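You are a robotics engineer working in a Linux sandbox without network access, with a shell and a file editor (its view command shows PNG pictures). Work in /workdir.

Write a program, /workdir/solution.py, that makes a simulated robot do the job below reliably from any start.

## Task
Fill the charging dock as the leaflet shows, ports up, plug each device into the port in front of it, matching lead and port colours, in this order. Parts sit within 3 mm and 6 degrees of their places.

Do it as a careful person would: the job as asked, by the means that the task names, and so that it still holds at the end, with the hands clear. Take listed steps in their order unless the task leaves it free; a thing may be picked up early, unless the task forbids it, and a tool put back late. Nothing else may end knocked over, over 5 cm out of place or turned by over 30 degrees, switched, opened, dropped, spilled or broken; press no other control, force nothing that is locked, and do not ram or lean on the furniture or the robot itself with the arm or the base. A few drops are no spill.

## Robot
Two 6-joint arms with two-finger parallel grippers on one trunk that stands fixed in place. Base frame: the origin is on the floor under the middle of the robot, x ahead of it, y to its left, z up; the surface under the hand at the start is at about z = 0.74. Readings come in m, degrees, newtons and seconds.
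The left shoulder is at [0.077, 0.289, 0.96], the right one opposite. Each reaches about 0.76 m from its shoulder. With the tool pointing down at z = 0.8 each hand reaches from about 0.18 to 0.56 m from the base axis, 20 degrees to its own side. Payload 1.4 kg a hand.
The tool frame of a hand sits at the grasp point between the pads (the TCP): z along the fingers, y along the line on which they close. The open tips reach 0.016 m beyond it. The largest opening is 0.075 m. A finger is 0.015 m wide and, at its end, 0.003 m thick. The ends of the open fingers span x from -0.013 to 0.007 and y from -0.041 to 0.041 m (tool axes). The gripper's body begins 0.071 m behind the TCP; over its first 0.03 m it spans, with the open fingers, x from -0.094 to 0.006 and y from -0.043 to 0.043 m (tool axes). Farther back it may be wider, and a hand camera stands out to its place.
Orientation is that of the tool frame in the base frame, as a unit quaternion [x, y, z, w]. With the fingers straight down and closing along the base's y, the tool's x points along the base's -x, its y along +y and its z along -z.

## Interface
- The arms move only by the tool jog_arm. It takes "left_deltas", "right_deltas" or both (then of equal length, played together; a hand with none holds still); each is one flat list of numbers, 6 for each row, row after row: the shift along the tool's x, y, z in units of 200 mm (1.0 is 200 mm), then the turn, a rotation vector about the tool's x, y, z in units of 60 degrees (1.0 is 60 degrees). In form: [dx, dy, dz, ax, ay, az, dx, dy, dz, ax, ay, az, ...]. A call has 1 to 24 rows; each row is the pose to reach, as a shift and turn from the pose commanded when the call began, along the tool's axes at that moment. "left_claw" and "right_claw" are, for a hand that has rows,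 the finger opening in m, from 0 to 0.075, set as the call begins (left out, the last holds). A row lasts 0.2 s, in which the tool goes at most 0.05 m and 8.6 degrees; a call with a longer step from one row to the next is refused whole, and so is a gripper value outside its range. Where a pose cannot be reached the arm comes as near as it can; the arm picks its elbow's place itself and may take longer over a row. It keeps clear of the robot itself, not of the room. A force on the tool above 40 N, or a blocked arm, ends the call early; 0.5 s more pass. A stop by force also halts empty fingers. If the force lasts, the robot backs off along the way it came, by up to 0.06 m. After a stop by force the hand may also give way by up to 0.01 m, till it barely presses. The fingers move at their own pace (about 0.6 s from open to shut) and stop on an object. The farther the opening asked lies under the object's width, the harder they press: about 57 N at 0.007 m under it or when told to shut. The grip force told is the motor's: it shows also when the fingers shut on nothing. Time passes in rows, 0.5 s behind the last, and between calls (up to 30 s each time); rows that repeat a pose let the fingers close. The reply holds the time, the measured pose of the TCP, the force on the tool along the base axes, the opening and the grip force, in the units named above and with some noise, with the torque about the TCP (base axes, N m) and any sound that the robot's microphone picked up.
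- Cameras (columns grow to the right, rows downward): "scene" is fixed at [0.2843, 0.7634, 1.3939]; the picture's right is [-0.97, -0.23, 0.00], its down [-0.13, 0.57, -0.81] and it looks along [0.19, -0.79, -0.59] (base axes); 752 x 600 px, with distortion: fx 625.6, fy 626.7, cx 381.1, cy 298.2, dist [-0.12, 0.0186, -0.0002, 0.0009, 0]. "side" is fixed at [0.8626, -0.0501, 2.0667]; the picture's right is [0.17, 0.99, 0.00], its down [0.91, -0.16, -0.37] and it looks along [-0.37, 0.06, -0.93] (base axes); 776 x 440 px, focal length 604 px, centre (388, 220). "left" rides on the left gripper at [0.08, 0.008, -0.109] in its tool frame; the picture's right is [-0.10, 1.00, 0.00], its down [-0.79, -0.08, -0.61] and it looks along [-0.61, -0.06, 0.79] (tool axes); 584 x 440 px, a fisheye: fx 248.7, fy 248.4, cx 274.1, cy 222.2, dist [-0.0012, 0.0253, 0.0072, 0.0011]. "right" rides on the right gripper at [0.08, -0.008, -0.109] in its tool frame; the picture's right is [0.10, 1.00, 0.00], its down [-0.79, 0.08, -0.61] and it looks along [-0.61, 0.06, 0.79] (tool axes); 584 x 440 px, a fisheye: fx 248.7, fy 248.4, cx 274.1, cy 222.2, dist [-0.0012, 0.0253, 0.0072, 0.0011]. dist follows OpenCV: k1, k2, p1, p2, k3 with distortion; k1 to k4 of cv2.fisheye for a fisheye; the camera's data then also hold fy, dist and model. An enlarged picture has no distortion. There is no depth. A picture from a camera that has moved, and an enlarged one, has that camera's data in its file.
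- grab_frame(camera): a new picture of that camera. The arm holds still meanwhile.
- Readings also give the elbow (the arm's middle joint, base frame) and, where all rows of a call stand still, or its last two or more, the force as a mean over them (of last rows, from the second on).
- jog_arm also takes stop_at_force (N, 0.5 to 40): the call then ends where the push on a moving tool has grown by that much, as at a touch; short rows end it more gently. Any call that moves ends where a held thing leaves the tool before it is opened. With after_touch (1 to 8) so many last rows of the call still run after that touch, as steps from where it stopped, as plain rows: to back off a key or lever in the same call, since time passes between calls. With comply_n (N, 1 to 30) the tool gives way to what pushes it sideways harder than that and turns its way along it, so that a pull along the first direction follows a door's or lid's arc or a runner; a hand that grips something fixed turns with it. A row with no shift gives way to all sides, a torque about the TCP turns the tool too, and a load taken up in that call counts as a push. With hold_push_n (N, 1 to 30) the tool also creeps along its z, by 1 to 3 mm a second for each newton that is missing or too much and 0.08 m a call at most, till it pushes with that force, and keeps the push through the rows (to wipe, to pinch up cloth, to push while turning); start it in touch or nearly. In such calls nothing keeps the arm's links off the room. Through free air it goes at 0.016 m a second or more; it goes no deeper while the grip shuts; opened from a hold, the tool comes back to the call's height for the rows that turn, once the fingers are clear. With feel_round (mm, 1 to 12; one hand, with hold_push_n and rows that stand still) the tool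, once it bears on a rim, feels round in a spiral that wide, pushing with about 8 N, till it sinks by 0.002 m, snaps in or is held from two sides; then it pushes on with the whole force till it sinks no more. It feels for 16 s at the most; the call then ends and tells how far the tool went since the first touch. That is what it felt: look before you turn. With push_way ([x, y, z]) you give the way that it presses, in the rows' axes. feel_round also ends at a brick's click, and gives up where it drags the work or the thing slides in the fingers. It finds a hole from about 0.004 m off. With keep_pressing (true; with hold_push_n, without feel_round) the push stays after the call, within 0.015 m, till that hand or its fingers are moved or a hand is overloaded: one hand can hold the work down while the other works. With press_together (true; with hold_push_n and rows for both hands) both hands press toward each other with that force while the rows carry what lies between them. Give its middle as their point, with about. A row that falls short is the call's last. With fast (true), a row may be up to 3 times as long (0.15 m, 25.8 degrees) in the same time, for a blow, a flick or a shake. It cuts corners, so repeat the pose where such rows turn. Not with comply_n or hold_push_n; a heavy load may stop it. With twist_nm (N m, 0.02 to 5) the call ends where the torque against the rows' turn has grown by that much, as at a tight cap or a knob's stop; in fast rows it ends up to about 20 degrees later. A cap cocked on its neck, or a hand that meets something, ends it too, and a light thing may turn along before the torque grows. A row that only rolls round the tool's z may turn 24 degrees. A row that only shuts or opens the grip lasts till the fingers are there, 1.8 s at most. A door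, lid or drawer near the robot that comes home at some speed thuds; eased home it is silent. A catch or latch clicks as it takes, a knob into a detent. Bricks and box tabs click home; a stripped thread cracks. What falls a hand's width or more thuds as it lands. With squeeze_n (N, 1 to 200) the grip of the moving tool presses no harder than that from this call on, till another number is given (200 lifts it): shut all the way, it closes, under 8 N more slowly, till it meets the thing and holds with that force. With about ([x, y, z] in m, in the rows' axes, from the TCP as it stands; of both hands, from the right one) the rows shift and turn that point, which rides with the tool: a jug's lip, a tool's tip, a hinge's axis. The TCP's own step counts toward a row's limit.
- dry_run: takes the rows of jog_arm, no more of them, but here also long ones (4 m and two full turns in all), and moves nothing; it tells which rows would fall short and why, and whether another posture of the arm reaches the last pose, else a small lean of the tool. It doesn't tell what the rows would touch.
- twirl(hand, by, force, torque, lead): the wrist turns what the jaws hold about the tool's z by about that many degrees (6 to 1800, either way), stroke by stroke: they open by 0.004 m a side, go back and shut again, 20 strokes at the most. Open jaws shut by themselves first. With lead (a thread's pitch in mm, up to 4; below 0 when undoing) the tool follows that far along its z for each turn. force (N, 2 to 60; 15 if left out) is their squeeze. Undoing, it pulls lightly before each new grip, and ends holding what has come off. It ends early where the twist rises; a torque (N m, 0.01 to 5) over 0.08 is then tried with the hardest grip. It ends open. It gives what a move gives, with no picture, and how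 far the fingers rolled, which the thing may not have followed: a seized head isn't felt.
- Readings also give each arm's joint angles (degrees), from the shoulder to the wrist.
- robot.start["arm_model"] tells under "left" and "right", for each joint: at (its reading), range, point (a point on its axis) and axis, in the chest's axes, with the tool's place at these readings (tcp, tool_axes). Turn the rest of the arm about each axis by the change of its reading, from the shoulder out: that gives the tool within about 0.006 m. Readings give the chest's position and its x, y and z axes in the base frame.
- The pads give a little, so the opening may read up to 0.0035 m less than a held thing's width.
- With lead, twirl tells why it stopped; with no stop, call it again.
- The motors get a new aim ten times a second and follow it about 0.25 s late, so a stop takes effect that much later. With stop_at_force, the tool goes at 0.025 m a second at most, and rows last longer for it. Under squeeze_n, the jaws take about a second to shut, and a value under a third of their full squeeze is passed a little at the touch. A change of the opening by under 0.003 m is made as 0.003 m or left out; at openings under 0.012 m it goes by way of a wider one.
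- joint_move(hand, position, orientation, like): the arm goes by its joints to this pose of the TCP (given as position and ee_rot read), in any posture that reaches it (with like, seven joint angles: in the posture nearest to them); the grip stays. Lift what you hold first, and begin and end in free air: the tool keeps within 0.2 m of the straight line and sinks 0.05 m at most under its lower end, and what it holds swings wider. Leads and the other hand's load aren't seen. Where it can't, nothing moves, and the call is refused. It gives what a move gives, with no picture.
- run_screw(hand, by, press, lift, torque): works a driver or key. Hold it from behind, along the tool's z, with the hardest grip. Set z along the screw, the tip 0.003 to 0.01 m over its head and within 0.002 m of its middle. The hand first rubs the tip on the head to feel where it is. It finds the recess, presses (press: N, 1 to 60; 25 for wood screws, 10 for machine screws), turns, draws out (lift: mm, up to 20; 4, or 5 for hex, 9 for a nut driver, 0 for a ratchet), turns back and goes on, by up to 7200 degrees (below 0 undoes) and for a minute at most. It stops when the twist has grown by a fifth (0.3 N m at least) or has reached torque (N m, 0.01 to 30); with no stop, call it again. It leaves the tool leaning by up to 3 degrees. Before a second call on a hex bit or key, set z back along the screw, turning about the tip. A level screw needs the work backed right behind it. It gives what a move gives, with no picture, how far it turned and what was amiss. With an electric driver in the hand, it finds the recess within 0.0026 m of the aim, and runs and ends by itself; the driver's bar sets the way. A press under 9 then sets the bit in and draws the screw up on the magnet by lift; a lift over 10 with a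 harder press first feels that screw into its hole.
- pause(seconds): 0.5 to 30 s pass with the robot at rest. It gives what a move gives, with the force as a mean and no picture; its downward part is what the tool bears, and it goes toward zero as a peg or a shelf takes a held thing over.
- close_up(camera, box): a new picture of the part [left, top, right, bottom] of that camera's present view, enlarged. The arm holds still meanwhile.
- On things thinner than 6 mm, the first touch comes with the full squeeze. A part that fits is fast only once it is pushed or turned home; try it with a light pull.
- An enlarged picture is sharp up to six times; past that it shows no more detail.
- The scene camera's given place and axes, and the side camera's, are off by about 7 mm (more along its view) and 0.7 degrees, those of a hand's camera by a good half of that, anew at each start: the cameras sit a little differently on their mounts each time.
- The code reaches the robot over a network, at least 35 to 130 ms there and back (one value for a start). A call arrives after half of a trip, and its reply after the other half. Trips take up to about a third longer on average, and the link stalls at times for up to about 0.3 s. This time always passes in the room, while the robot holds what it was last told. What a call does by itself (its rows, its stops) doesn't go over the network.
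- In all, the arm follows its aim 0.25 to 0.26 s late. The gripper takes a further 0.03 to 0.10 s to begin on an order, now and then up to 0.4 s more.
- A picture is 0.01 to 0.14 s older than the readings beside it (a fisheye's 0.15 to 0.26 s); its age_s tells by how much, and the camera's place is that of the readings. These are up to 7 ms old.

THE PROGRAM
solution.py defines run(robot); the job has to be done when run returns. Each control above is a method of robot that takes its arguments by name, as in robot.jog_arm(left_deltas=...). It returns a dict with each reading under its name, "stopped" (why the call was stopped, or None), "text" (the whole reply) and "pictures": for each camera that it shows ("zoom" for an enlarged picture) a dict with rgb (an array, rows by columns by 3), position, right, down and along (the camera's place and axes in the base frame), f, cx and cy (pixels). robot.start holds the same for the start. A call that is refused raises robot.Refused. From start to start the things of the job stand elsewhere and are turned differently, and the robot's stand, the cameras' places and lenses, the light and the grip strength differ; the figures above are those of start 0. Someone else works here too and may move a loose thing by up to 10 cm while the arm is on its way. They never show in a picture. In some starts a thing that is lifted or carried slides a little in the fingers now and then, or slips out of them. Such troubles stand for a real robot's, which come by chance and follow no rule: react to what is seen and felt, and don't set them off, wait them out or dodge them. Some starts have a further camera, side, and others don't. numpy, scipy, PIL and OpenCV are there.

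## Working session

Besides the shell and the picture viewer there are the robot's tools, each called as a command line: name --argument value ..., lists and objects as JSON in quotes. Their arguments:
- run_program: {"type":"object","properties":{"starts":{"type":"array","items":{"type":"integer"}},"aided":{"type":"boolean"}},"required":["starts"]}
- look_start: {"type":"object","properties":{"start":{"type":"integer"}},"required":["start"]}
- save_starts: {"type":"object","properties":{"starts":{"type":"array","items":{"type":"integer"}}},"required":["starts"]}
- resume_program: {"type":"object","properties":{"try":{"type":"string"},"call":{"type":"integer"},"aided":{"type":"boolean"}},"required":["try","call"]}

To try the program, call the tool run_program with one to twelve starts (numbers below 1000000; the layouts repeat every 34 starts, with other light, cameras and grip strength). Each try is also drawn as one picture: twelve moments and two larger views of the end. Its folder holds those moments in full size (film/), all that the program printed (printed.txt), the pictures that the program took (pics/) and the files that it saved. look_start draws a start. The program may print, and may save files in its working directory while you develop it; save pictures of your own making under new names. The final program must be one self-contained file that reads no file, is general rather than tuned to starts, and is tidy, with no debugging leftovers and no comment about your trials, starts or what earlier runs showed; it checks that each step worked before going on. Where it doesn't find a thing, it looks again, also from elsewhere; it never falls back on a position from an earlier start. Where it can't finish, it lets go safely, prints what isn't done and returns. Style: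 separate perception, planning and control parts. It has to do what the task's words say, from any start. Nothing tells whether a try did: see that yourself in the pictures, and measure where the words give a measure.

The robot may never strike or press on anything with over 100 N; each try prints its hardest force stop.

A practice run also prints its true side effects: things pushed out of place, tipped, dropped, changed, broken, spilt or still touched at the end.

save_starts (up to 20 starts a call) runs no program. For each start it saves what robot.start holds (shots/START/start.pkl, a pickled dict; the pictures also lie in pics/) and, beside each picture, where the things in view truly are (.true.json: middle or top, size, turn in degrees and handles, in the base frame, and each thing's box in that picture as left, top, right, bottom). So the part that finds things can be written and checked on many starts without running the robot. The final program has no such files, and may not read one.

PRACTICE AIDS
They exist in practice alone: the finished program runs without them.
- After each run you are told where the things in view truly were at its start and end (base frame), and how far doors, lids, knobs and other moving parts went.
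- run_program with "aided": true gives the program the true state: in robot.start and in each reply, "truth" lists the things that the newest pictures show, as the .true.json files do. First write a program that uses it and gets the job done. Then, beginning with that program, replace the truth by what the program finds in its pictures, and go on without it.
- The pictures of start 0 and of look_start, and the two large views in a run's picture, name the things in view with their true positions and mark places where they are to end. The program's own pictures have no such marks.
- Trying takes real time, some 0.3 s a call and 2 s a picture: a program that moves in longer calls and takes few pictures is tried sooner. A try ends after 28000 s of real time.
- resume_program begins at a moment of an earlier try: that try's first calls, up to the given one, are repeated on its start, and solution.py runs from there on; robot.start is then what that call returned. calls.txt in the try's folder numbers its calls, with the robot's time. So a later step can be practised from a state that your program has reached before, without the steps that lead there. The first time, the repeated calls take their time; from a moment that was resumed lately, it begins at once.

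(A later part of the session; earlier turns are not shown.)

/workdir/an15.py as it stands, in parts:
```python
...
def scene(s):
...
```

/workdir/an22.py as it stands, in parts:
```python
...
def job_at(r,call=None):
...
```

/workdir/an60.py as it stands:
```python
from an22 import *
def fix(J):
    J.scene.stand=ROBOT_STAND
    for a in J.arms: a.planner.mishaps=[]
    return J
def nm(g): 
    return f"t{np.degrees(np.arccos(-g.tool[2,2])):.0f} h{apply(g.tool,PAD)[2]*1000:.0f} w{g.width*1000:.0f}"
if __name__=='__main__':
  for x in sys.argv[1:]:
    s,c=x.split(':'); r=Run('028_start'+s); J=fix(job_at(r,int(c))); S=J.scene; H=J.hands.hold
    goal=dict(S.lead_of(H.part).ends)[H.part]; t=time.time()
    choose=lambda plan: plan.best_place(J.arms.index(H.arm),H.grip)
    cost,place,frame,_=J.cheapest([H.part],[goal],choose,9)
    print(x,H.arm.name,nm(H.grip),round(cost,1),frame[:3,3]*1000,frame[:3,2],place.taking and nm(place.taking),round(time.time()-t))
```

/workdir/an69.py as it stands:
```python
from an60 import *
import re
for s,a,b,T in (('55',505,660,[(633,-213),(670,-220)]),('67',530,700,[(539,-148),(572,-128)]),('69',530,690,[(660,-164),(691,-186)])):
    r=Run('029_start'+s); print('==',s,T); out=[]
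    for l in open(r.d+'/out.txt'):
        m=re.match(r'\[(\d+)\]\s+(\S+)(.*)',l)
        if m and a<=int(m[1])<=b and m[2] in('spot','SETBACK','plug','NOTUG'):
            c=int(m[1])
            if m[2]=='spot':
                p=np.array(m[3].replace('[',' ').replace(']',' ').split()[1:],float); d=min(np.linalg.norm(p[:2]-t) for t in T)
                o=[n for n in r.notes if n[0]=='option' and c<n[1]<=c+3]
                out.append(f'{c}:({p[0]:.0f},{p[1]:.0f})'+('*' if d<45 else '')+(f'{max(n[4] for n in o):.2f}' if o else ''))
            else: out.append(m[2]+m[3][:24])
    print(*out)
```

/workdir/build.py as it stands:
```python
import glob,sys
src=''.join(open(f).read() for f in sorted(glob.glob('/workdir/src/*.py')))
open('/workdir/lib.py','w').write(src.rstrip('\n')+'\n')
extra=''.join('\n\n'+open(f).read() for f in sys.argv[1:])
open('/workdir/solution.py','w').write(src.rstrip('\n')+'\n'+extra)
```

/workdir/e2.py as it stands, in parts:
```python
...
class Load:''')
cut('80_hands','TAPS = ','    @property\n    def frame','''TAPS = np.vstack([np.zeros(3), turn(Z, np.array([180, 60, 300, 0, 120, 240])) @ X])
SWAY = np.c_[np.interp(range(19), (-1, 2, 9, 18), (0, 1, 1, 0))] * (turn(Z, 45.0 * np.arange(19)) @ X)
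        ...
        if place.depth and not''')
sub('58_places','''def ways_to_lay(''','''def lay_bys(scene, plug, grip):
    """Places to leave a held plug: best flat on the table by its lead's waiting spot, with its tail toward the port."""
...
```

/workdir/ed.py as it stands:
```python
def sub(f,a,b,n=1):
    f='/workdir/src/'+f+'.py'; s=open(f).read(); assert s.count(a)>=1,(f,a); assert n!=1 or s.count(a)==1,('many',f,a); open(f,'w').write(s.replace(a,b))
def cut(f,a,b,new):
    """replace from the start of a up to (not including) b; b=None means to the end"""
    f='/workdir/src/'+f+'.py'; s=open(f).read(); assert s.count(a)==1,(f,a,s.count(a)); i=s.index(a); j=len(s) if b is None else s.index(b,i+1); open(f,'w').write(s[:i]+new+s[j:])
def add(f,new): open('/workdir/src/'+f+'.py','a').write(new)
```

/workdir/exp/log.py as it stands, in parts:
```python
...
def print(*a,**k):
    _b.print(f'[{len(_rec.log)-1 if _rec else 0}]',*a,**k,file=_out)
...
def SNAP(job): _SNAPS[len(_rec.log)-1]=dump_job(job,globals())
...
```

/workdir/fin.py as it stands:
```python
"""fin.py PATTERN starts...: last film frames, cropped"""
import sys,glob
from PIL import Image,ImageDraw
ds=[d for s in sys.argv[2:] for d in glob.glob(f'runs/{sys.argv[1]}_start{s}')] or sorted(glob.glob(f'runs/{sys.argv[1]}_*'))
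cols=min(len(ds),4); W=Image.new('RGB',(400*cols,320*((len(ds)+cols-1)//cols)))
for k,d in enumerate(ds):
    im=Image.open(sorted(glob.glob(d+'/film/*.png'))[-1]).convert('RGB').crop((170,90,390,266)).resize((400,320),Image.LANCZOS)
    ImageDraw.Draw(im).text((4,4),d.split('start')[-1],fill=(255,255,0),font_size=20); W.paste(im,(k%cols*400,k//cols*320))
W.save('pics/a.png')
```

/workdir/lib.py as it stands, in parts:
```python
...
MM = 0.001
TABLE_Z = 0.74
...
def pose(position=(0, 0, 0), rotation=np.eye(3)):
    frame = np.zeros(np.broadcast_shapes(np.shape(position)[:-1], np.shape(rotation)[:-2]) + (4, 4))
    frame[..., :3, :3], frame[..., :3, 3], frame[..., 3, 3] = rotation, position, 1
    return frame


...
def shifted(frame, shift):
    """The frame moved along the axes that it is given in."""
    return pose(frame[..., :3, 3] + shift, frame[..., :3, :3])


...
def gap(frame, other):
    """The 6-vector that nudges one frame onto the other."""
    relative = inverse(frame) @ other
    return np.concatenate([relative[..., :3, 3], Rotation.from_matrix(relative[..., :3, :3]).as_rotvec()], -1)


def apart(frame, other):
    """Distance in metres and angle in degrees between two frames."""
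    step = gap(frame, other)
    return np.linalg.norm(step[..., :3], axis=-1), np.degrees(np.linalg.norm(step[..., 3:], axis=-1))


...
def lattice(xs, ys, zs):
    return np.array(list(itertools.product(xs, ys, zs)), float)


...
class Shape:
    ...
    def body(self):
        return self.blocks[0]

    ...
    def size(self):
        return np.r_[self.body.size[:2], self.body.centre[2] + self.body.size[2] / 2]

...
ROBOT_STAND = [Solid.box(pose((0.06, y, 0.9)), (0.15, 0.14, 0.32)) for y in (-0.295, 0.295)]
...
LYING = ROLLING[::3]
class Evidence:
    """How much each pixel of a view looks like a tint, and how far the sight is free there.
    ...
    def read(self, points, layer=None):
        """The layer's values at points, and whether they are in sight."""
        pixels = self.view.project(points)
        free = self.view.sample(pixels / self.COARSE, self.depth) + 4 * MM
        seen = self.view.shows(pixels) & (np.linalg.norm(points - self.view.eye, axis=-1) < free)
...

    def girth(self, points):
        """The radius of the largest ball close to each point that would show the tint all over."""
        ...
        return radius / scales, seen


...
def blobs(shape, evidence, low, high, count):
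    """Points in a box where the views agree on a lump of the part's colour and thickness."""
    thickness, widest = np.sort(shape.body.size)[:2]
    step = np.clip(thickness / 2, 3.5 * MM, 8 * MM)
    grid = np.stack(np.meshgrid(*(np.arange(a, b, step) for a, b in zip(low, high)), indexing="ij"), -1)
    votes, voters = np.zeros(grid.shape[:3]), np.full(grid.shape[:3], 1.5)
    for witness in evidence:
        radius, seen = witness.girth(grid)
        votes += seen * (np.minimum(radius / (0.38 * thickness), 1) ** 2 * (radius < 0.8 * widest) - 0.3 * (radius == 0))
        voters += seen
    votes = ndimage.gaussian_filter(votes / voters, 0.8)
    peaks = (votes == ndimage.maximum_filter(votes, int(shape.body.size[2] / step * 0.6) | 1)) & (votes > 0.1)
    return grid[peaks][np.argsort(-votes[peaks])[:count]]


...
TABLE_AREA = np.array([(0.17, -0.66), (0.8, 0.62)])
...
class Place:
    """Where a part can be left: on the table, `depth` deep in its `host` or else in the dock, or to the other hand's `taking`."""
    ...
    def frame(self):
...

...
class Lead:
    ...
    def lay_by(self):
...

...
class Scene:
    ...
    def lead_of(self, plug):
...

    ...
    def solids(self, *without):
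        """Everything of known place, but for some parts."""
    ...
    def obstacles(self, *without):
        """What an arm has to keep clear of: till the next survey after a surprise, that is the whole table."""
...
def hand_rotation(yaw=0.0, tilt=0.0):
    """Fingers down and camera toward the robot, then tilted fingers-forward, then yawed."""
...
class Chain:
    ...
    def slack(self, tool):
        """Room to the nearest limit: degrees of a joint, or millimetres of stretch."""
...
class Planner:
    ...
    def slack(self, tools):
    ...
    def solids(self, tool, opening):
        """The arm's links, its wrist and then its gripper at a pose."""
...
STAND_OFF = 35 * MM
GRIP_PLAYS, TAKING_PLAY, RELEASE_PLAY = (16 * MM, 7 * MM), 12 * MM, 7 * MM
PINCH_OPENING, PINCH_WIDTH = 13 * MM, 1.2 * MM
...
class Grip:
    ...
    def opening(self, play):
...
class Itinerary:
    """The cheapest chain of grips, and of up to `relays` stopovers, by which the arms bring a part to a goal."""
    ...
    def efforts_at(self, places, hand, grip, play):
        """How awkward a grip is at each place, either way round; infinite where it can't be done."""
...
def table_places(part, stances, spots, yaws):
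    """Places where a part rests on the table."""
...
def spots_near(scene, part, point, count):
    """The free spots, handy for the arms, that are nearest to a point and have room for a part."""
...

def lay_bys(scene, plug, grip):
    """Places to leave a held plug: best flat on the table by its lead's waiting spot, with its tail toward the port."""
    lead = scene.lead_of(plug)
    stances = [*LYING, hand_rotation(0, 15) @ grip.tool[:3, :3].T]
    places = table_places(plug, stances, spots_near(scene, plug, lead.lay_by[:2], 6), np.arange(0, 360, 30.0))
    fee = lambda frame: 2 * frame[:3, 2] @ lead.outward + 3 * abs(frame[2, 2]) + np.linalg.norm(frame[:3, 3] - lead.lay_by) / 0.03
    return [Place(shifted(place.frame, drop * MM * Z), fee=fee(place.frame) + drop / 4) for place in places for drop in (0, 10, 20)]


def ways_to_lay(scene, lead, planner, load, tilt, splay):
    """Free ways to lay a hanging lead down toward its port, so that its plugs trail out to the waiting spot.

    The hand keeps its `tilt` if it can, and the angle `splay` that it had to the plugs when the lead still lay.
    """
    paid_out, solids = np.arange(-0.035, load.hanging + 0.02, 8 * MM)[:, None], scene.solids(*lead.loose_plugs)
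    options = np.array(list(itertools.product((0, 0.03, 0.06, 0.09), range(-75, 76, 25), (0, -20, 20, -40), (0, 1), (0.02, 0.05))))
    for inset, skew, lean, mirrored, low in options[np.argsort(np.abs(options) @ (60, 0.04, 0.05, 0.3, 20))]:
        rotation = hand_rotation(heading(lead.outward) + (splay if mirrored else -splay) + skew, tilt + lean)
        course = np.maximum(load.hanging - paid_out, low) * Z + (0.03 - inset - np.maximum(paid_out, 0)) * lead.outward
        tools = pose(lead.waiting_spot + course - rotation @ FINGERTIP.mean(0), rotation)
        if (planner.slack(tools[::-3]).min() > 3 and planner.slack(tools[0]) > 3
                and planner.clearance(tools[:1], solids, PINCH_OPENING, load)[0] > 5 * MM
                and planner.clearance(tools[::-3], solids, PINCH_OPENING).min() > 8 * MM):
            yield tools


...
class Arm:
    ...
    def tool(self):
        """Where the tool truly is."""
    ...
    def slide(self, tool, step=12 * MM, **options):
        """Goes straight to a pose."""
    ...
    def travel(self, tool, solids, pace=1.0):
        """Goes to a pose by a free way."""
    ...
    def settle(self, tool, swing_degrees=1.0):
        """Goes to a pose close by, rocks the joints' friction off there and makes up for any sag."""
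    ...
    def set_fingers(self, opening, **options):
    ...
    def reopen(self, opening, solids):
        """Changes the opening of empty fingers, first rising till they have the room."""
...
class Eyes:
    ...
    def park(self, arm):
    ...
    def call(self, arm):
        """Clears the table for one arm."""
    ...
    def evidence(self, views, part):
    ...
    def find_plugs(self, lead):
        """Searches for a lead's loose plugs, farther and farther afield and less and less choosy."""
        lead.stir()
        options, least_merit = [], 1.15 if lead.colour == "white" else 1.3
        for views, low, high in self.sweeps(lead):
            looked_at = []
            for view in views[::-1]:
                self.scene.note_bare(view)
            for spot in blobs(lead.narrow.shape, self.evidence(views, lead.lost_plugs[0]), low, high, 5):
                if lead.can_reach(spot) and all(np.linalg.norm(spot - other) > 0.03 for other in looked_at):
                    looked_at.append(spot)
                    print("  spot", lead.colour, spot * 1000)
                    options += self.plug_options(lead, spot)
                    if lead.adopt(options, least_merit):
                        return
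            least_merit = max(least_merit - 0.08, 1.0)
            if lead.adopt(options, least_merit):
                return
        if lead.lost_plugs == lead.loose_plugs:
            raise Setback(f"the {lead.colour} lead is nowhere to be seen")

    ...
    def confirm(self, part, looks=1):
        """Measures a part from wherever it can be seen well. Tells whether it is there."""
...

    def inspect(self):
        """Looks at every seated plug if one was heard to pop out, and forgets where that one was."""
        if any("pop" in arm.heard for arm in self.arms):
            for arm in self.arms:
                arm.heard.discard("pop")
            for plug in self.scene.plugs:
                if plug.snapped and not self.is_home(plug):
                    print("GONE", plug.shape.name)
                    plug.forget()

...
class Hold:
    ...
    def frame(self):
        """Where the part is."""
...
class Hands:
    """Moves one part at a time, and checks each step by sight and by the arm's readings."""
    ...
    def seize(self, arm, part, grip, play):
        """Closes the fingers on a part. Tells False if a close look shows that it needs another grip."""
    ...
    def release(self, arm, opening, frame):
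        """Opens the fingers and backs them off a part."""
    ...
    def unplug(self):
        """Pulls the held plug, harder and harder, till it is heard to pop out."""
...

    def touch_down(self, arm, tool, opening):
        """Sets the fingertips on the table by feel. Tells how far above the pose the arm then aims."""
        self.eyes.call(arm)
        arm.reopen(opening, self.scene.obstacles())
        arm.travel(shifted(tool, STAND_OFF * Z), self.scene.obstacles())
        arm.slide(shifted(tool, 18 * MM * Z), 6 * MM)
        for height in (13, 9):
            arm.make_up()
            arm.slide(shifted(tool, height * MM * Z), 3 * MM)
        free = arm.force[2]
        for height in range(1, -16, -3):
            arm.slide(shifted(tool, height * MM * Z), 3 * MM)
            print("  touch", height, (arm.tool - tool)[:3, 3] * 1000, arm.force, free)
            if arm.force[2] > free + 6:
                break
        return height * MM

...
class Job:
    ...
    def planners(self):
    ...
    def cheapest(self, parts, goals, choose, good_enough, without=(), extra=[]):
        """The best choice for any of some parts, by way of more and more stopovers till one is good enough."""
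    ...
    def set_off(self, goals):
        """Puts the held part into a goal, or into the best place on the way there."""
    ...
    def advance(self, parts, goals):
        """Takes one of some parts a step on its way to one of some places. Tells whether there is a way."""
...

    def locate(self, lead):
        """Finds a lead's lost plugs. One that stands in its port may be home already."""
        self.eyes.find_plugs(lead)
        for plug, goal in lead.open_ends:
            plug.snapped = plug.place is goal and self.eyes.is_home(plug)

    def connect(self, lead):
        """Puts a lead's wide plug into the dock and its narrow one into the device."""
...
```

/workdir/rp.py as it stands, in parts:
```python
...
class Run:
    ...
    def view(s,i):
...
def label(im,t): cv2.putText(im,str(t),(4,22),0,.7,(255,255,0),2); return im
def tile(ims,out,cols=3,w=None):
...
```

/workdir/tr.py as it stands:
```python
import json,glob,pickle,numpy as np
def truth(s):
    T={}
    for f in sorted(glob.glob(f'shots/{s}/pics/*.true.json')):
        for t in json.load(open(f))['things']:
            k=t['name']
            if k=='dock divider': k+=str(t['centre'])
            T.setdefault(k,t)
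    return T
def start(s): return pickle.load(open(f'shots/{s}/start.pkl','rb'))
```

```bash
cd /workdir && cat > e3.py <<'E'
from ed import *
cut('58_places','def lay_bys','def ways_to_lay(','''def lay_bys(scene, plug, grip):
    """Places to leave a held plug: best flat on the table by its lead's waiting spot, with its tail toward the port."""
    lead, places = scene.lead_of(plug), []
    stances = [*LYING, hand_rotation(0, 15) @ grip.tool[:3, :3].T]
    for place in table_places(plug, stances, spots_near(scene, plug, lead.lay_by[:2], 6), np.arange(0, 360, 30.0)):
        tail, tip = place.frame[:3, 2:].T
        fee = 2 * tail @ lead.outward + 3 * abs(tail[2]) + np.linalg.norm(tip - lead.lay_by) / 0.03
        places += [Place(shifted(place.frame, (plug.shape.tip * max(tail[2], 0) + drop * MM) * Z), fee=fee + drop / 4) for drop in (0, 10, 20)]
    return places


''')
E
python3 e3.py && python3 build.py exp/log.py && python3 an69.py && cat rp.py | head -60
```

```text
== 55 [(633, -213), (670, -220)]
518:(770,146)0.79 523:(635,-202)* 529:(706,289)1.31 plug narrow white plug 1.31  534:(669,-214)*1.14 559:(631,-202)*1.10 563:(672,-206)*1.08 567:(736,274)0.81 572:(766,146)0.67 576:(762,218)0.75 NOTUG 0 SETBACK the wide white plug is  600:(706,300)0.75 604:(774,150)0.78 608:(736,274)0.93 612:(635,-199)*1.17 plug wide white plug 1.17 [  617:(759,221)0.62 642:(669,-218)*1.03 646:(766,146)0.58 651:(706,296)0.81 655:(732,270)0.88 659:(721,259)0.73
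== 67 [(539, -148), (572, -128)]
545:(680,371)0.65 549:(736,116)0.76 553:(792,255)0.62 557:(688,341)0.75 561:(770,236)0.53 585:(684,379)0.71 589:(710,341)0.83 593:(699,270)0.63 597:(672,442)0.61 SETBACK the white lead is nowhe 613:(684,375)0.73 617:(792,251)0.57 621:(736,214)0.70 625:(725,94)0.67 630:(684,341)0.73 655:(684,379)0.70 659:(710,345)0.81 663:(695,292)0.79 667:(684,338)0.80 SETBACK the white lead is nowhe 685:(545,-154)*1.27 plug narrow white plug 1.27  plug wide white plug 1.15 [ 
== 69 [(660, -164), (691, -186)]
545:(706,165)0.47 549:(702,214)0.68 553:(702,270)0.63 557:(718,274)0.64 582:(650,-172)*0.95 586:(710,281) 592:(702,218)0.63 597:(710,330)0.69 SETBACK the white lead is nowhe 617:(699,232)0.59 623:(706,199)0.72 627:(710,158)0.56 632:(732,105)0.70 665:(639,-184)*1.16 plug wide white plug 1.16 [  671:(748,-660)0.43 673:(695,322) 679:(676,-199)* 685:(706,-660)0.54
import pickle,glob,json,numpy as np,cv2
from PIL import Image
import lib
np.set_printoptions(linewidth=200,suppress=True,precision=2)
U=np.r_[[1000]*3,[57.3]*3]; lib.U=U
class Run:
    def __init__(s,d):
        s.d=d=d if '/' in d else glob.glob(f'runs/{d}')[0]
        s.log,s.notes,s.views=pickle.load(open(f'{d}/log.pkl','rb'))
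        fs=sorted((f for f in glob.glob(f'{d}/pics/*.png') if not f.split('/')[-1].startswith('000_')),key=lambda f:int(f.split('/')[-1].split('_')[0]))
        ks=[k for k,l in enumerate(s.log) if k and l[2].get('pictures')]
        s.files=dict(zip(ks[::-1],fs[::-1])); s.seed=int(d.split('start')[-1].split('_')[0])
    def rgb(s,i): return np.array(Image.open(s.files[i]).convert('RGB'))
    def view(s,i):
        p=dict(list(s.log[i][2]['pictures'].values())[0]); p['rgb']=s.rgb(i)
        f,t,b=s.views[i]; v=lib.View(p,t); v.frame=f; v.blockers=[lib.Solid(*x) for x in b]; v.call=i; return v
    def tagged(s,*t): return [n for n in s.notes if n[:len(t)]==t]
def draw(v,pts,col=(0,255,0),im=None,r=0,k=1):
    if im is None: im=cv2.resize(v.rgb,None,fx=k,fy=k,interpolation=cv2.INTER_CUBIC) if k!=1 else v.rgb.copy()
    for u in (v.project(pts)+.5)*k-.5:
        if abs(u).max()<5000: cv2.circle(im,tuple(int(round(x*8)) for x in u),int(r*8)+6,col,-1,cv2.LINE_AA,3)
    return im
def label(im,t): cv2.putText(im,str(t),(4,22),0,.7,(255,255,0),2); return im
def tile(ims,out,cols=3,w=None):
    if w: ims=[cv2.resize(i,(w,int(i.shape[0]*w/i.shape[1])),interpolation=cv2.INTER_AREA) for i in ims]
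    h=max(i.shape[0] for i in ims); w=max(i.shape[1] for i in ims)
    W=np.zeros((h*((len(ims)+cols-1)//cols),w*cols,3),np.uint8)
    for k,i in enumerate(ims): W[k//cols*h:k//cols*h+i.shape[0],k%cols*w:k%cols*w+i.shape[1]]=i
    Image.fromarray(W).save(out)
def true_scene(seed,dock,off):
    from tr import truth
    from lib import Scene,flat_pose,inverse,RACK_SLOTS,resting,LYING,turn,Y
    S=Scene(); S.dock=dock; T=truth(seed)
    def fr(t): return flat_pose(t['centre'][0]+off[0],t['centre'][1]+off[1],t['foot_top_z'][0],t['yaw']+90)
    for p,n in zip(S.devices,('small phone','big battery pack','slim battery pack','pocket speaker')):
        if n in T: p.frame=fr(T[n])
    S.rack.frame=S.devices[0].frame@inverse(RACK_SLOTS[0])
    for p,F in zip(S.dividers,RACK_SLOTS[1:]): p.frame=S.rack.frame@F
    for p in S.wide_plugs+S.narrow_plugs:
        t=T.get(p.shape.name)
        if t: p.frame=resting(p.shape,LYING[0],np.array(t['centre'])+(*off,0),t['yaw']-90)@lib.pose((0,0,p.shape.body.centre[2]-p.shape.size[2]/2))
    return S
OFF={3:(.004,-.0046),5:(-.0038,.009),10:(0,-.013),13:(.009,-.002),14:(-.003,.0045),26:(.013,-.0087)}
```

```bash
cd /workdir && cat > an72.py <<'E'
from an60 import *
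import re
ims=[]
for d in sorted(glob.glob('runs/029_*')):
    r=Run(d); J=job_at(r,200); S=J.scene
    c=next(int(re.match(r'\[(\d+)\]',l)[1]) for l in open(d+'/out.txt') if ' rack ' in l)
    ks=[k for k in r.files if r.log[k][0]=='grab_frame' and c-32<k<=c]
    views=[r.view(k) for k in ks]
    J=job_at(r,0); S=J.scene
    votes=voters=0
    for v in views:
        e=Evidence(v,'white',S.solids())
        val,seen=e.read(S.cells); votes=votes+val*seen; voters=voters+seen
    m=votes/np.maximum(voters,1)
    b=ndimage.uniform_filter(m,15)
    im=np.dstack([m,m,np.where(b>0.35,1,m)])
    print(d,len(views),b.max().round(2),(b>0.35).sum(),ndimage.label(b>0.35)[1])
    ims.append(label(np.ascontiguousarray((im*255).astype(np.uint8)),r.seed))
tile(ims,'pics/a.png',6)
E
python3 an72.py
```

```text
runs/029_start55 10 0.76 3301 4
runs/029_start56 10 0.53 1337 1
runs/029_start57 10 0.54 2394 6
runs/029_start59 10 0.61 2813 4
runs/029_start60 10 0.73 2789 3
runs/029_start63 10 0.58 2583 4
runs/029_start64 10 0.7 2962 3
runs/029_start65 10 0.69 4324 4
runs/029_start66 10 0.64 1913 4
runs/029_start67 10 0.64 2770 3
runs/029_start68 10 0.54 1084 6
runs/029_start69 10 0.54 1927 5
```

View /workdir/pics/a.png

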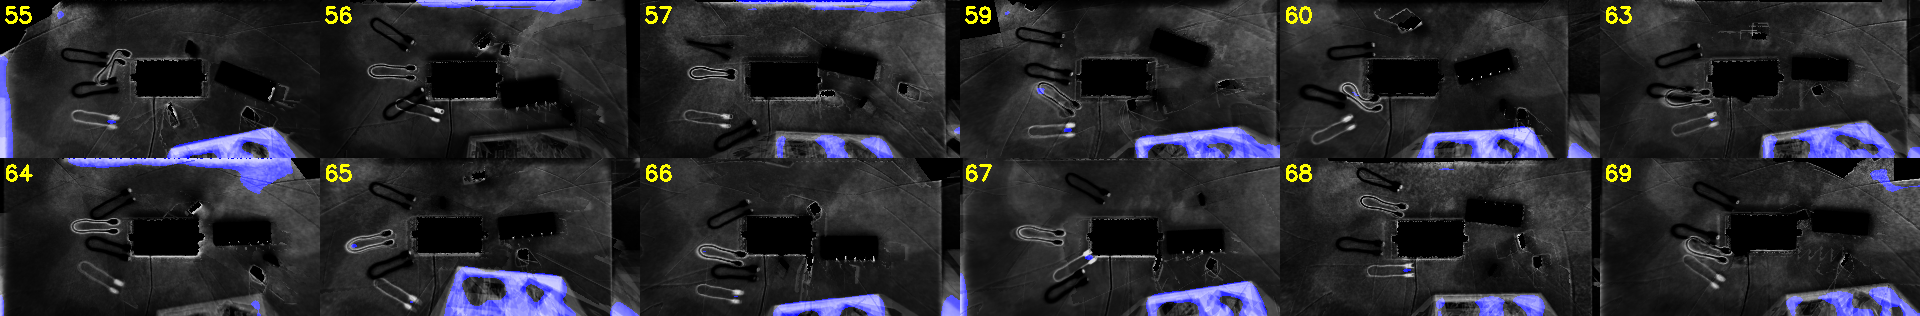

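```bash
cd /workdir && cat > an73.py <<'E'
from an60 import *
import re
from tr import truth
def blobs2(shape, evidence, low, high, count, w):
    thickness, widest = np.sort(shape.body.size)[:2]
    step = np.clip(thickness / 2, 3.5 * MM, 8 * MM)
    grid = np.stack(np.meshgrid(*(np.arange(a, b, step) for a, b in zip(low, high)), indexing="ij"), -1)
    votes, voters = np.zeros(grid.shape[:3]), np.full(grid.shape[:3], 1.5)
    for witness in evidence:
        radius, seen = witness.girth(grid)
        votes += seen * (np.minimum(radius / (0.38 * thickness), 1) ** 2 * (radius < 0.8 * widest) - 0.3 * (radius == 0))
        voters += seen
    votes0 = ndimage.gaussian_filter(votes / voters, 0.8)
    out=[]
    for k in w:
        votes=votes0-k*(ndimage.uniform_filter(votes0,(25,25,5))+0.2)
        peaks = (votes == ndimage.maximum_filter(votes, int(shape.body.size[2] / step * 0.6) | 1)) & (votes0 > 0.1)
        o=np.argsort(-votes[peaks])[:count]; out.append((grid[peaks][o],votes[peaks][o]))
    return out
for d in sorted(glob.glob('runs/02[89]_*')):
    try: r=Run(d)
    except Exception: continue
    c=next((int(re.match(r'\[(\d+)\]',l)[1]) for l in open(d+'/out.txt') if 'spot white' in l),None)
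    if c is None: continue
    ks=[k for k in r.files if r.log[k][0]=='grab_frame' and c-16<k<=c]
    views=[r.view(k) for k in ks]
    J=job_at(r,c); S=J.scene; S.stand=ROBOT_STAND; lead=S.leads[1]
    T=truth(r.seed%34); P=np.array([T[n]['centre'][:2] for n in T if 'white plug' in n])
    if not len(P): print(d,'no truth'); continue
    ev=J.eyes.evidence(views,lead.wide)
    print(d[5:],len(views),end=' ')
    for B,V in blobs2(lead.narrow.shape,ev,(*TABLE_AREA[0], TABLE_Z + 4 * MM), (*TABLE_AREA[1], TABLE_Z + 0.07),60,(0,1,2)):
        ok=np.linalg.norm(B[:,None,:2]-P,axis=-1).min(1)<0.03
        rt=B[:,1]<S.dock[1,3]+0.03
        print('| all',np.flatnonzero(ok)[:2],'right',np.flatnonzero(ok[rt])[:2],V[ok][:1].round(2),end=' ')
    print()
E
time python3 an73.py
```

```text
028_start36 6 | all [1 6] right [0 1] [0.7] | all [0 1] right [0 1] [0.55] | all [0 1] right [0 1] [0.39] 
028_start37 6 | all [0 4] right [0 1] [0.72] | all [0 1] right [0 1] [0.56] | all [0 1] right [0 1] [0.44] 
028_start38 6 | all [0 1] right [0 1] [0.71] | all [0 1] right [0 1] [0.62] | all [0 1] right [0 1] [0.52] 
028_start41 6 | all [] right [] [] | all [] right [] [] | all [] right [] [] 
028_start44 6 | all [0 3] right [0 1] [0.71] | all [0 1] right [0 1] [0.59] | all [0 1] right [0 1] [0.47] 
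028_start45 6 | all [ 0 15] right [0 1] [0.7] | all [0 1] right [0 1] [0.6] | all [0 1] right [0 1] [0.49] 
028_start47 6 | all [0 5] right [0 2] [0.72] | all [0 1] right [0 1] [0.53] | all [0 1] right [0 1] [0.34] 
028_start48 6 | all [0 5] right [0 2] [0.74] | all [0 1] right [0 1] [0.65] | all [0 1] right [0 1] [0.56] 
028_start50 6 | all [ 8 10] right [0 1] [0.71] | all [0 1] right [0 1] [0.57] | all [0 1] right [0 1] [0.45] 
028_start51 6 | all [0 1] right [0 1] [0.75] | all [0 1] right [0 1] [0.63] | all [0 1] right [0 1] [0.52] 
028_start52 6 | all [ 7 20] right [0 2] [0.68] | all [0 1] right [0 1] [0.54] | all [0 1] right [0 1] [0.4] 
028_start53 6 | all [ 0 14] right [0 3] [0.74] | all [0 1] right [0 1] [0.62] | all [0 1] right [0 1] [0.51] 
029_start55 6 | all [1 3] right [0 1] [0.69] | all [0 1] right [0 1] [0.56] | all [0 1] right [0 1] [0.44] 
029_start56 6 | all [0 1] right [0 1] [0.74] | all [0 1] right [0 1] [0.6] | all [0 1] right [0 1] [0.49] 
029_start57 6 | all [0 3] right [0 2] [0.79] | all [0 1] right [0 1] [0.65] | all [0 1] right [0 1] [0.5] 
029_start59 6 | all [1 2] right [0 1] [0.7] | all [0 1] right [0 1] [0.53] | all [0 1] right [0 1] [0.38] 
029_start60 6 | all [0 1] right [0 1] [0.77] | all [0 1] right [0 1] [0.65] | all [0 1] right [0 1] [0.54] 
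029_start63 6 | all [1 2] right [0 1] [0.68] | all [0 1] right [0 1] [0.56] | all [0 1] right [0 1] [0.43] 
029_start64 6 | all [0 1] right [0 1] [0.69] | all [0 1] right [0 1] [0.55] | all [0 1] right [0 1] [0.41] 
029_start65 6 | all [0 1] right [0 1] [0.75] | all [0 1] right [0 1] [0.6] | all [0 1] right [0 1] [0.46] 
029_start66 6 | all [2 3] right [0 1] [0.71] | all [0 1] right [0 1] [0.6] | all [0 1] right [0 1] [0.49] 
029_start67 6 | all [10 23] right [0 1] [0.64] | all [0 1] right [0 1] [0.47] | all [0 1] right [0 1] [0.31] 
029_start68 6 | all [ 0 14] right [0 1] [0.74] | all [0 6] right [0 1] [0.57] | all [ 0 11] right [0 5] [0.4] 
029_start69 6 | all [ 9 11] right [0 1] [0.66] | all [0 1] right [0 1] [0.5] | all [0 1] right [0 1] [0.35] 
real	0m46.029s
user	0m47.766s
sys	0m2.338s
```

```bash
cd /workdir && cat > e4.py <<'E'
from ed import *
sub('34_search','''    peaks = (votes == ndimage.maximum_filter(votes, int(shape.body.size[2] / step * 0.6) | 1)) & (votes > 0.1)
    return grid[peaks][np.argsort(-votes[peaks])[:count]]''','''    ranks = votes - ndimage.uniform_filter(votes, (25, 25, 5)) if shape.is_plug else votes
    peaks = (ranks == ndimage.maximum_filter(ranks, int(shape.body.size[2] / step * 0.6) | 1)) & (votes > 0.1)
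    return grid[peaks][np.argsort(-ranks[peaks])[:count]]''')
sub('34_search','''a lump of the part's colour and thickness."""''','''a lump of the part's colour and thickness. A plug has to stand out."""''')
sub('72_eyes','1.15 if lead.colour == "white"','1.12 if lead.colour == "white"')
sub('72_eyes','max(least_merit - 0.08, 1.0)','max(least_merit - 0.11, 0.98)')
E
python3 e4.py; sed -n 60,139p src/10_parts.py; python3 fin.py 029 66
```

```text
    """A loose part. Its frame sits at the end that goes in first, with the dock's axes when it is in place.

    `cover` are solids that go with it and may hide it.
    """
    name: str
    blocks: list
    has_port: bool = False
    cover: tuple = ()

    @property
    def body(self):
        return self.blocks[0]

    @property
    def size(self):
        return np.r_[self.body.size[:2], self.body.centre[2] + self.body.size[2] / 2]

    @property
    def is_plug(self):
        return len(self.blocks) > 1

    @property
    def tip(self):
        """The length of a plug's metal end."""
        return self.blocks[1].size[2]

    @property
    def marks(self):
        """Points that tell a plug's ends apart, each with 1 where the lead's colour shows and 0 where not."""
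        if not self.is_plug:
            return np.zeros((0, 4))
        behind = [(0, 0, self.size[2] + z * MM, 1) for z in (2.5, 6, 9.5)]
        return np.array(behind + [(0, 0, z * MM, 0) for z in (-4, -2, 3)])

    def solid(self, frame):
        return Solid.box(frame @ pose(self.size[2] / 2 * Z), self.size)

    def skin(self):
        """Points all over the part's edges and faces."""
        points = lattice(*(np.linspace(-0.5, 0.5, int(extent / (9 * MM)) + 2) for extent in self.size))
        return (points[np.abs(points).max(1) == 0.5] + 0.5 * Z) * self.size


DIVIDER = Shape("divider", [Block.upright(55.5, 4.5, 0, 60, 1.3, "grey")])
RACK = Shape("rack", [Block.upright(80, 219, 0, 20.5, 0.3, "wood")])
RACK_SLOTS = pose(lattice([0], np.arange(-88, 93, 36), [5]) * MM)
DEVICES = (
    Shape("phone", [Block.upright(59, 10, 0, 124, 2, "black")], True),
    Shape("big battery pack", [Block.upright(58, 26, 0, 104, 2.5, "white")], True),
    Shape("slim battery pack", [Block.upright(46, 17, 0, 92, 2, "pink")], True),
    Shape("speaker", [Block.upright(40, 32, 0, 80, 2.5, "teal")], True),
)
WIDE_PLUGS = tuple(Shape(f"wide {colour} plug", [Block.upright(9, 16.8, 8.7, 34.4, 1.6, colour),
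                                                 Block.upright(4.5, 12, 0, 8.7, 0.4, "")]) for colour in COLOURS)
NARROW_PLUGS = tuple(Shape(f"narrow {colour} plug", [Block.upright(7.5, 12.9, 6.5, 32.2, 1.3, colour),
                                                     Block.upright(2.7, 8.4, 0, 6.5, 0.4, "")]) for colour in COLOURS)


# The gripper, in the tool frame: a finger's reach toward -x and its thickness at each z, in millimetres.
FINGER_Z, FINGER_BACK, FINGER_THICKNESS = (-71, -62, -12, 15.5), (-94, -85, -31, -5), (28, 28, 7.7, 3)
FINGER_FRONT = 6
WIDE_OPEN = 0.075
PALM = Solid.box(pose((-0.044, 0, -0.086)), (0.1, 0.1, 0.03))
WRIST_SOLIDS = [Solid.box(pose((-0.044, 0, -0.16)), (0.075, 0.075, 0.13)),
                Solid.box(pose((0.05, 0, -0.118)), (0.11, 0.04, 0.035))]
ROBOT_STAND = [Solid.box(pose((0.06, y, 0.9)), (0.15, 0.14, 0.32)) for y in (-0.295, 0.295)]
ROBOT_STAND.append(Solid.box(pose((-0.02, 0, 0.8)), (0.37, 0.9, 0.2)))


def finger_section(z, opening, across=2):
    """Points around both fingers at one depth."""
    xs = np.linspace(np.interp(z, FINGER_Z, FINGER_BACK), FINGER_FRONT, across)
    points = lattice(xs, (0, np.interp(z, FINGER_Z, FINGER_THICKNESS)), [z]) * MM + opening / 2 * Y
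    return points, points * (1, -1, 1)


def gripper_solids(opening):
    sections = [finger_section(z, opening) for z in FINGER_Z]
    return [PALM] + [Solid.hull(np.vstack([section[side] for section in chosen]))
                     for side in (0, 1) for chosen in (sections[:3], sections[2:])]
```

```bash
cd /workdir && cat > e5.py <<'E'
from ed import *
sub('56_grip','GRIP_PLAYS, TAKING_PLAY, RELEASE_PLAY = (16 * MM, 7 * MM), 12 * MM, 7 * MM','GRIP_PLAYS, TAKING_PLAY, RELEASE_PLAY, CAGE_PLAY = (16 * MM, 7 * MM), 12 * MM, 7 * MM, 20 * MM')
sub('58_places','''def ways_to_lay(''','''def cage(scene, plug, planners):
    """The hand, and its grip, whose open fingers get most easily to either side of a seated plug across the device; or None."""
    plan = Itinerary(plug, [plug.place], [], 0, planners, scene.solids(plug))
    ways = [(hand, grip) for hand, grip in plan.ways if grip.width == plug.shape.size[1]]
    efforts = np.array([plan.efforts_at([Place(plug.frame, plug.depth)], *way, CAGE_PLAY)[0, 0] for way in ways])
    return ways[efforts.argmin()] if np.isfinite(efforts.min()) else None


def hoisting(lead, planner, tool):
    """Tool poses that lift a lead by its wide plug till it hangs free, and lower its other end onto the waiting spot."""
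    yaws, tilts, _ = lattice(range(-180, 180, 15), range(0, 91, 10), [0]).T
    for spot, height in ((lead.port.frame[:3, 3] - 0.04 * X, 1.17), (lead.waiting_spot, 1.17), (lead.lay_by, 0.97)):
        tools = pose((max(spot[0], 0.27), spot[1], height), hand_rotation(yaws, tilts))
        tool = tools[np.argmin(apart(tool, tools)[1] + 30 * np.maximum(8 - planner.slack(tools), 0))]
        yield tool


def ways_to_lay(''')
sub('80_hands','''    def touch_down(self''','''    def nudge(self, arm, plug, grip, way):
        """Tips a device one way till it is past upright, with the fingers loose around its plug, so that its foot slides under it."""
        tools = shifted(plug.frame @ grip.tool, np.c_[[-7, 10, 0]] * MM * way)
        self.eyes.call(arm)
        arm.reopen(grip.opening(CAGE_PLAY), self.scene.obstacles())
        arm.travel(tools[0] @ pose(-STAND_OFF * Z), self.scene.obstacles())
        arm.slide(tools[0], 7 * MM)
        arm.set_fingers(grip.opening(RELEASE_PLAY))
        arm.slide(tools[1], 2.5 * MM)
        arm.settle(tools[1], 0.3)
        print("  nudged", gap(tools[2], arm.tool) * U, arm.force)
        arm.slide(tools[2], 2 * MM)
        self.release(arm, grip.opening(CAGE_PLAY), plug.frame)

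    def touch_down(self''')
sub('72_eyes','''    def inspect(self):''','''    def lean_of(self, device):
        """How far a device's middle is seen to be off that of its pocket."""
        upright, middle = device.frame, device.middle
        self.confirm(device, 2)
        lean, device.frame = device.middle - middle, upright
        return lean

    def inspect(self):''')
sub('90_job','''    def locate(self, lead):''','''    def draw_out(self, lead):
        """Frees a narrow plug that can't be found or got at: pulls the wide one out and lifts the whole lead by it."""
        cost, hand, grip, play, _ = self.cheapest([lead.wide], [lead.port], Itinerary.best_grip, 50)
        print("DRAW", round(cost, 1))
        if np.isfinite(cost) and self.hands.seize(self.arms[hand], lead.wide, grip, play):
            self.hands.unplug()
            for tool in hoisting(lead, self.planners[hand], self.arms[hand].tool):
                self.arms[hand].travel(tool, self.scene.obstacles(), pace=0.4)

    def straighten(self, lead):
        """Stands a device upright that its cord has tipped in its pocket."""
        across = self.scene.dock[:3, 1]
        for _ in range(3):
            lean, way = self.eyes.lean_of(lead.socket.host) @ across, cage(self.scene, lead.narrow, self.planners)
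            print("LEAN", round(lean * 1000, 1), way is not None)
            if abs(lean) < 2.3 * MM or way is None:
                return
            self.hands.nudge(self.arms[way[0]], lead.narrow, way[1], -np.sign(lean) * across)

    def locate(self, lead):''')
E
python3 e5.py; cat > exp/t1.py <<'E'
def tell(job,robot,what):
    r=robot.grab_frame(camera='scene')
    T=r.get('truth'); 
    if what=='first': print(str(T)[:600])
    for t in (T if isinstance(T,list) else sum([v for v in T.values()],[])):
        if any(w in str(t.get('name')) for w in ('phone','big batt','dock','white plug')): print('TRUTH',what,{k:v for k,v in t.items() if k not in('box','handles','size')})
def go(job,robot):
    S=job.scene
    try: tell(job,robot,'first')
    except Exception as e: print('tell',repr(e))
    lead=S.leads[1]
    job.set_off([lead.socket])
    n=job.hands.nudge
    def nn(*a):
        try: tell(job,robot,'before')
        except Exception: pass
        n(*a)
        try: tell(job,robot,'after')
        except Exception: pass
    Hands.nudge=lambda s,*a: nn(*a)
    job.straighten(S.leads[0])
    for a in job.arms: job.eyes.park(a)
    robot.pause(seconds=20)
    try: tell(job,robot,'later')
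    except Exception: pass
    lead=S.leads[2]
    for _ in range(8):
        if lead.wide.snapped: break
        if job.hands.hold is None and lead.wide.frame is None: job.locate(lead)
        job.advance([lead.wide],[lead.port])
    SNAP(job)
    job.draw_out(lead)
    SNAP(job)
    job.connect(lead)
E
python3 res.py 029_start66 865 exp/t1.py
```

```text
029_start66 index 865 call 865 snaps [68, 77, 105, 114, 139, 147, 175, 184, 202, 211, 229, 239, 259, 267, 296, 304, 324, 332, 350, 358, 430, 439, 473, 493, 528, 541, 576, 587, 605, 643, 657, 670, 680, 710, 739, 776, 787, 800, 835, 845, 852, 865, 905, 922, 942, 955, 969, 986, 1003, 1022, 1039, 1073, 1083, 1119, 1128, 1140, 1149, 1180, 1194, 1208, 1218, 1231, 1246, 1289, 1303]
```

resume_program --try "029_start66" --call 865 --aided true

```text
start 66: the program ran to its end; ended at 2135 s after 220 calls; force stops 0; side effects: cd blue lead c is still touched; cd white lead is still touched; picture: runs/032_start66/film.png
truly, at the start (base frame, m): dock divider middle [0.529, 0.271, 0.775], turned -90.0 degrees; dock divider middle [0.529, 0.235, 0.775], turned -90.0 degrees; dock divider middle [0.529, 0.199, 0.775], turned -90.0 degrees; dock divider middle [0.528, 0.163, 0.775], turned -90.0 degrees; dock divider middle [0.528, 0.127, 0.775], turned -90.0 degrees; small phone middle [0.528, 0.091, 0.807], turned -90.0 degrees; big battery pack middle [0.588, 0.021, 0.792], turned 84.0 degrees; slim battery pack middle [0.592, -0.082, 0.786], turned 135.0 degrees; pocket speaker middle [0.373, 0.043, 0.78], turned -57.0 degrees; short red lead middle [0.411, -0.319, 0.742]; wide red plug middle [0.353, -0.236, 0.744], turned 24.0 degrees; narrow red plug middle [0.388, -0.221, 0.744],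 turned 24.0 degrees; short white lead middle [0.705, -0.364, 0.742]; wide white plug middle [0.704, -0.262, 0.744], turned -10.0 degrees; narrow white plug middle [0.741, -0.27, 0.744], turned -10.0 degrees; short blue lead middle [0.552, -0.352, 0.742]
truly, at the end (base frame, m): dock divider middle [0.502, -0.213, 0.79], turned -90.0 degrees; dock divider middle [0.502, -0.155, 0.79], turned -90.0 degrees; dock divider middle [0.502, -0.044, 0.79], turned -90.0 degrees; dock divider middle [0.502, -0.1, 0.79], turned -90.0 degrees; dock divider middle [0.502, 0.012, 0.79], turned -90.0 degrees; small phone middle [0.502, -0.016, 0.816], turned -90.0 degrees; big battery pack middle [0.501, -0.072, 0.806], turned 90.0 degrees; slim battery pack middle [0.501, -0.128, 0.8], turned 90.0 degrees; pocket speaker middle [0.502, -0.184, 0.794], turned -90.0 degrees; short red lead middle [0.481, 0.029, 0.865]; wide red plug middle [0.432, -0.016, 0.785], turned 90.0 degrees; narrow red plug middle [0.503, -0.016, 0.888], turned 89.0 degrees; short white lead middle [0.498, -0.118, 0.867]; wide white plug middle [0.432, -0.072, 0.785], turned -90.0 degrees; narrow white plug middle [0.501, -0.073, 0.868], turned 89.0 degrees; short blue lead middle [0.462, -0.109, 0.834]
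^^^^^^^^^^^^^^^^^^^^^^^^^^^^^^^^^^
  File "solution.py", line 2026, in play
    raise Setback(f"the {self.name} arm was stopped: {reply['stopped'] or 'out of reach'}")
<run_path>.Setback: the left arm was stopped: out of reach
[220] real 1073 cpu 74
```

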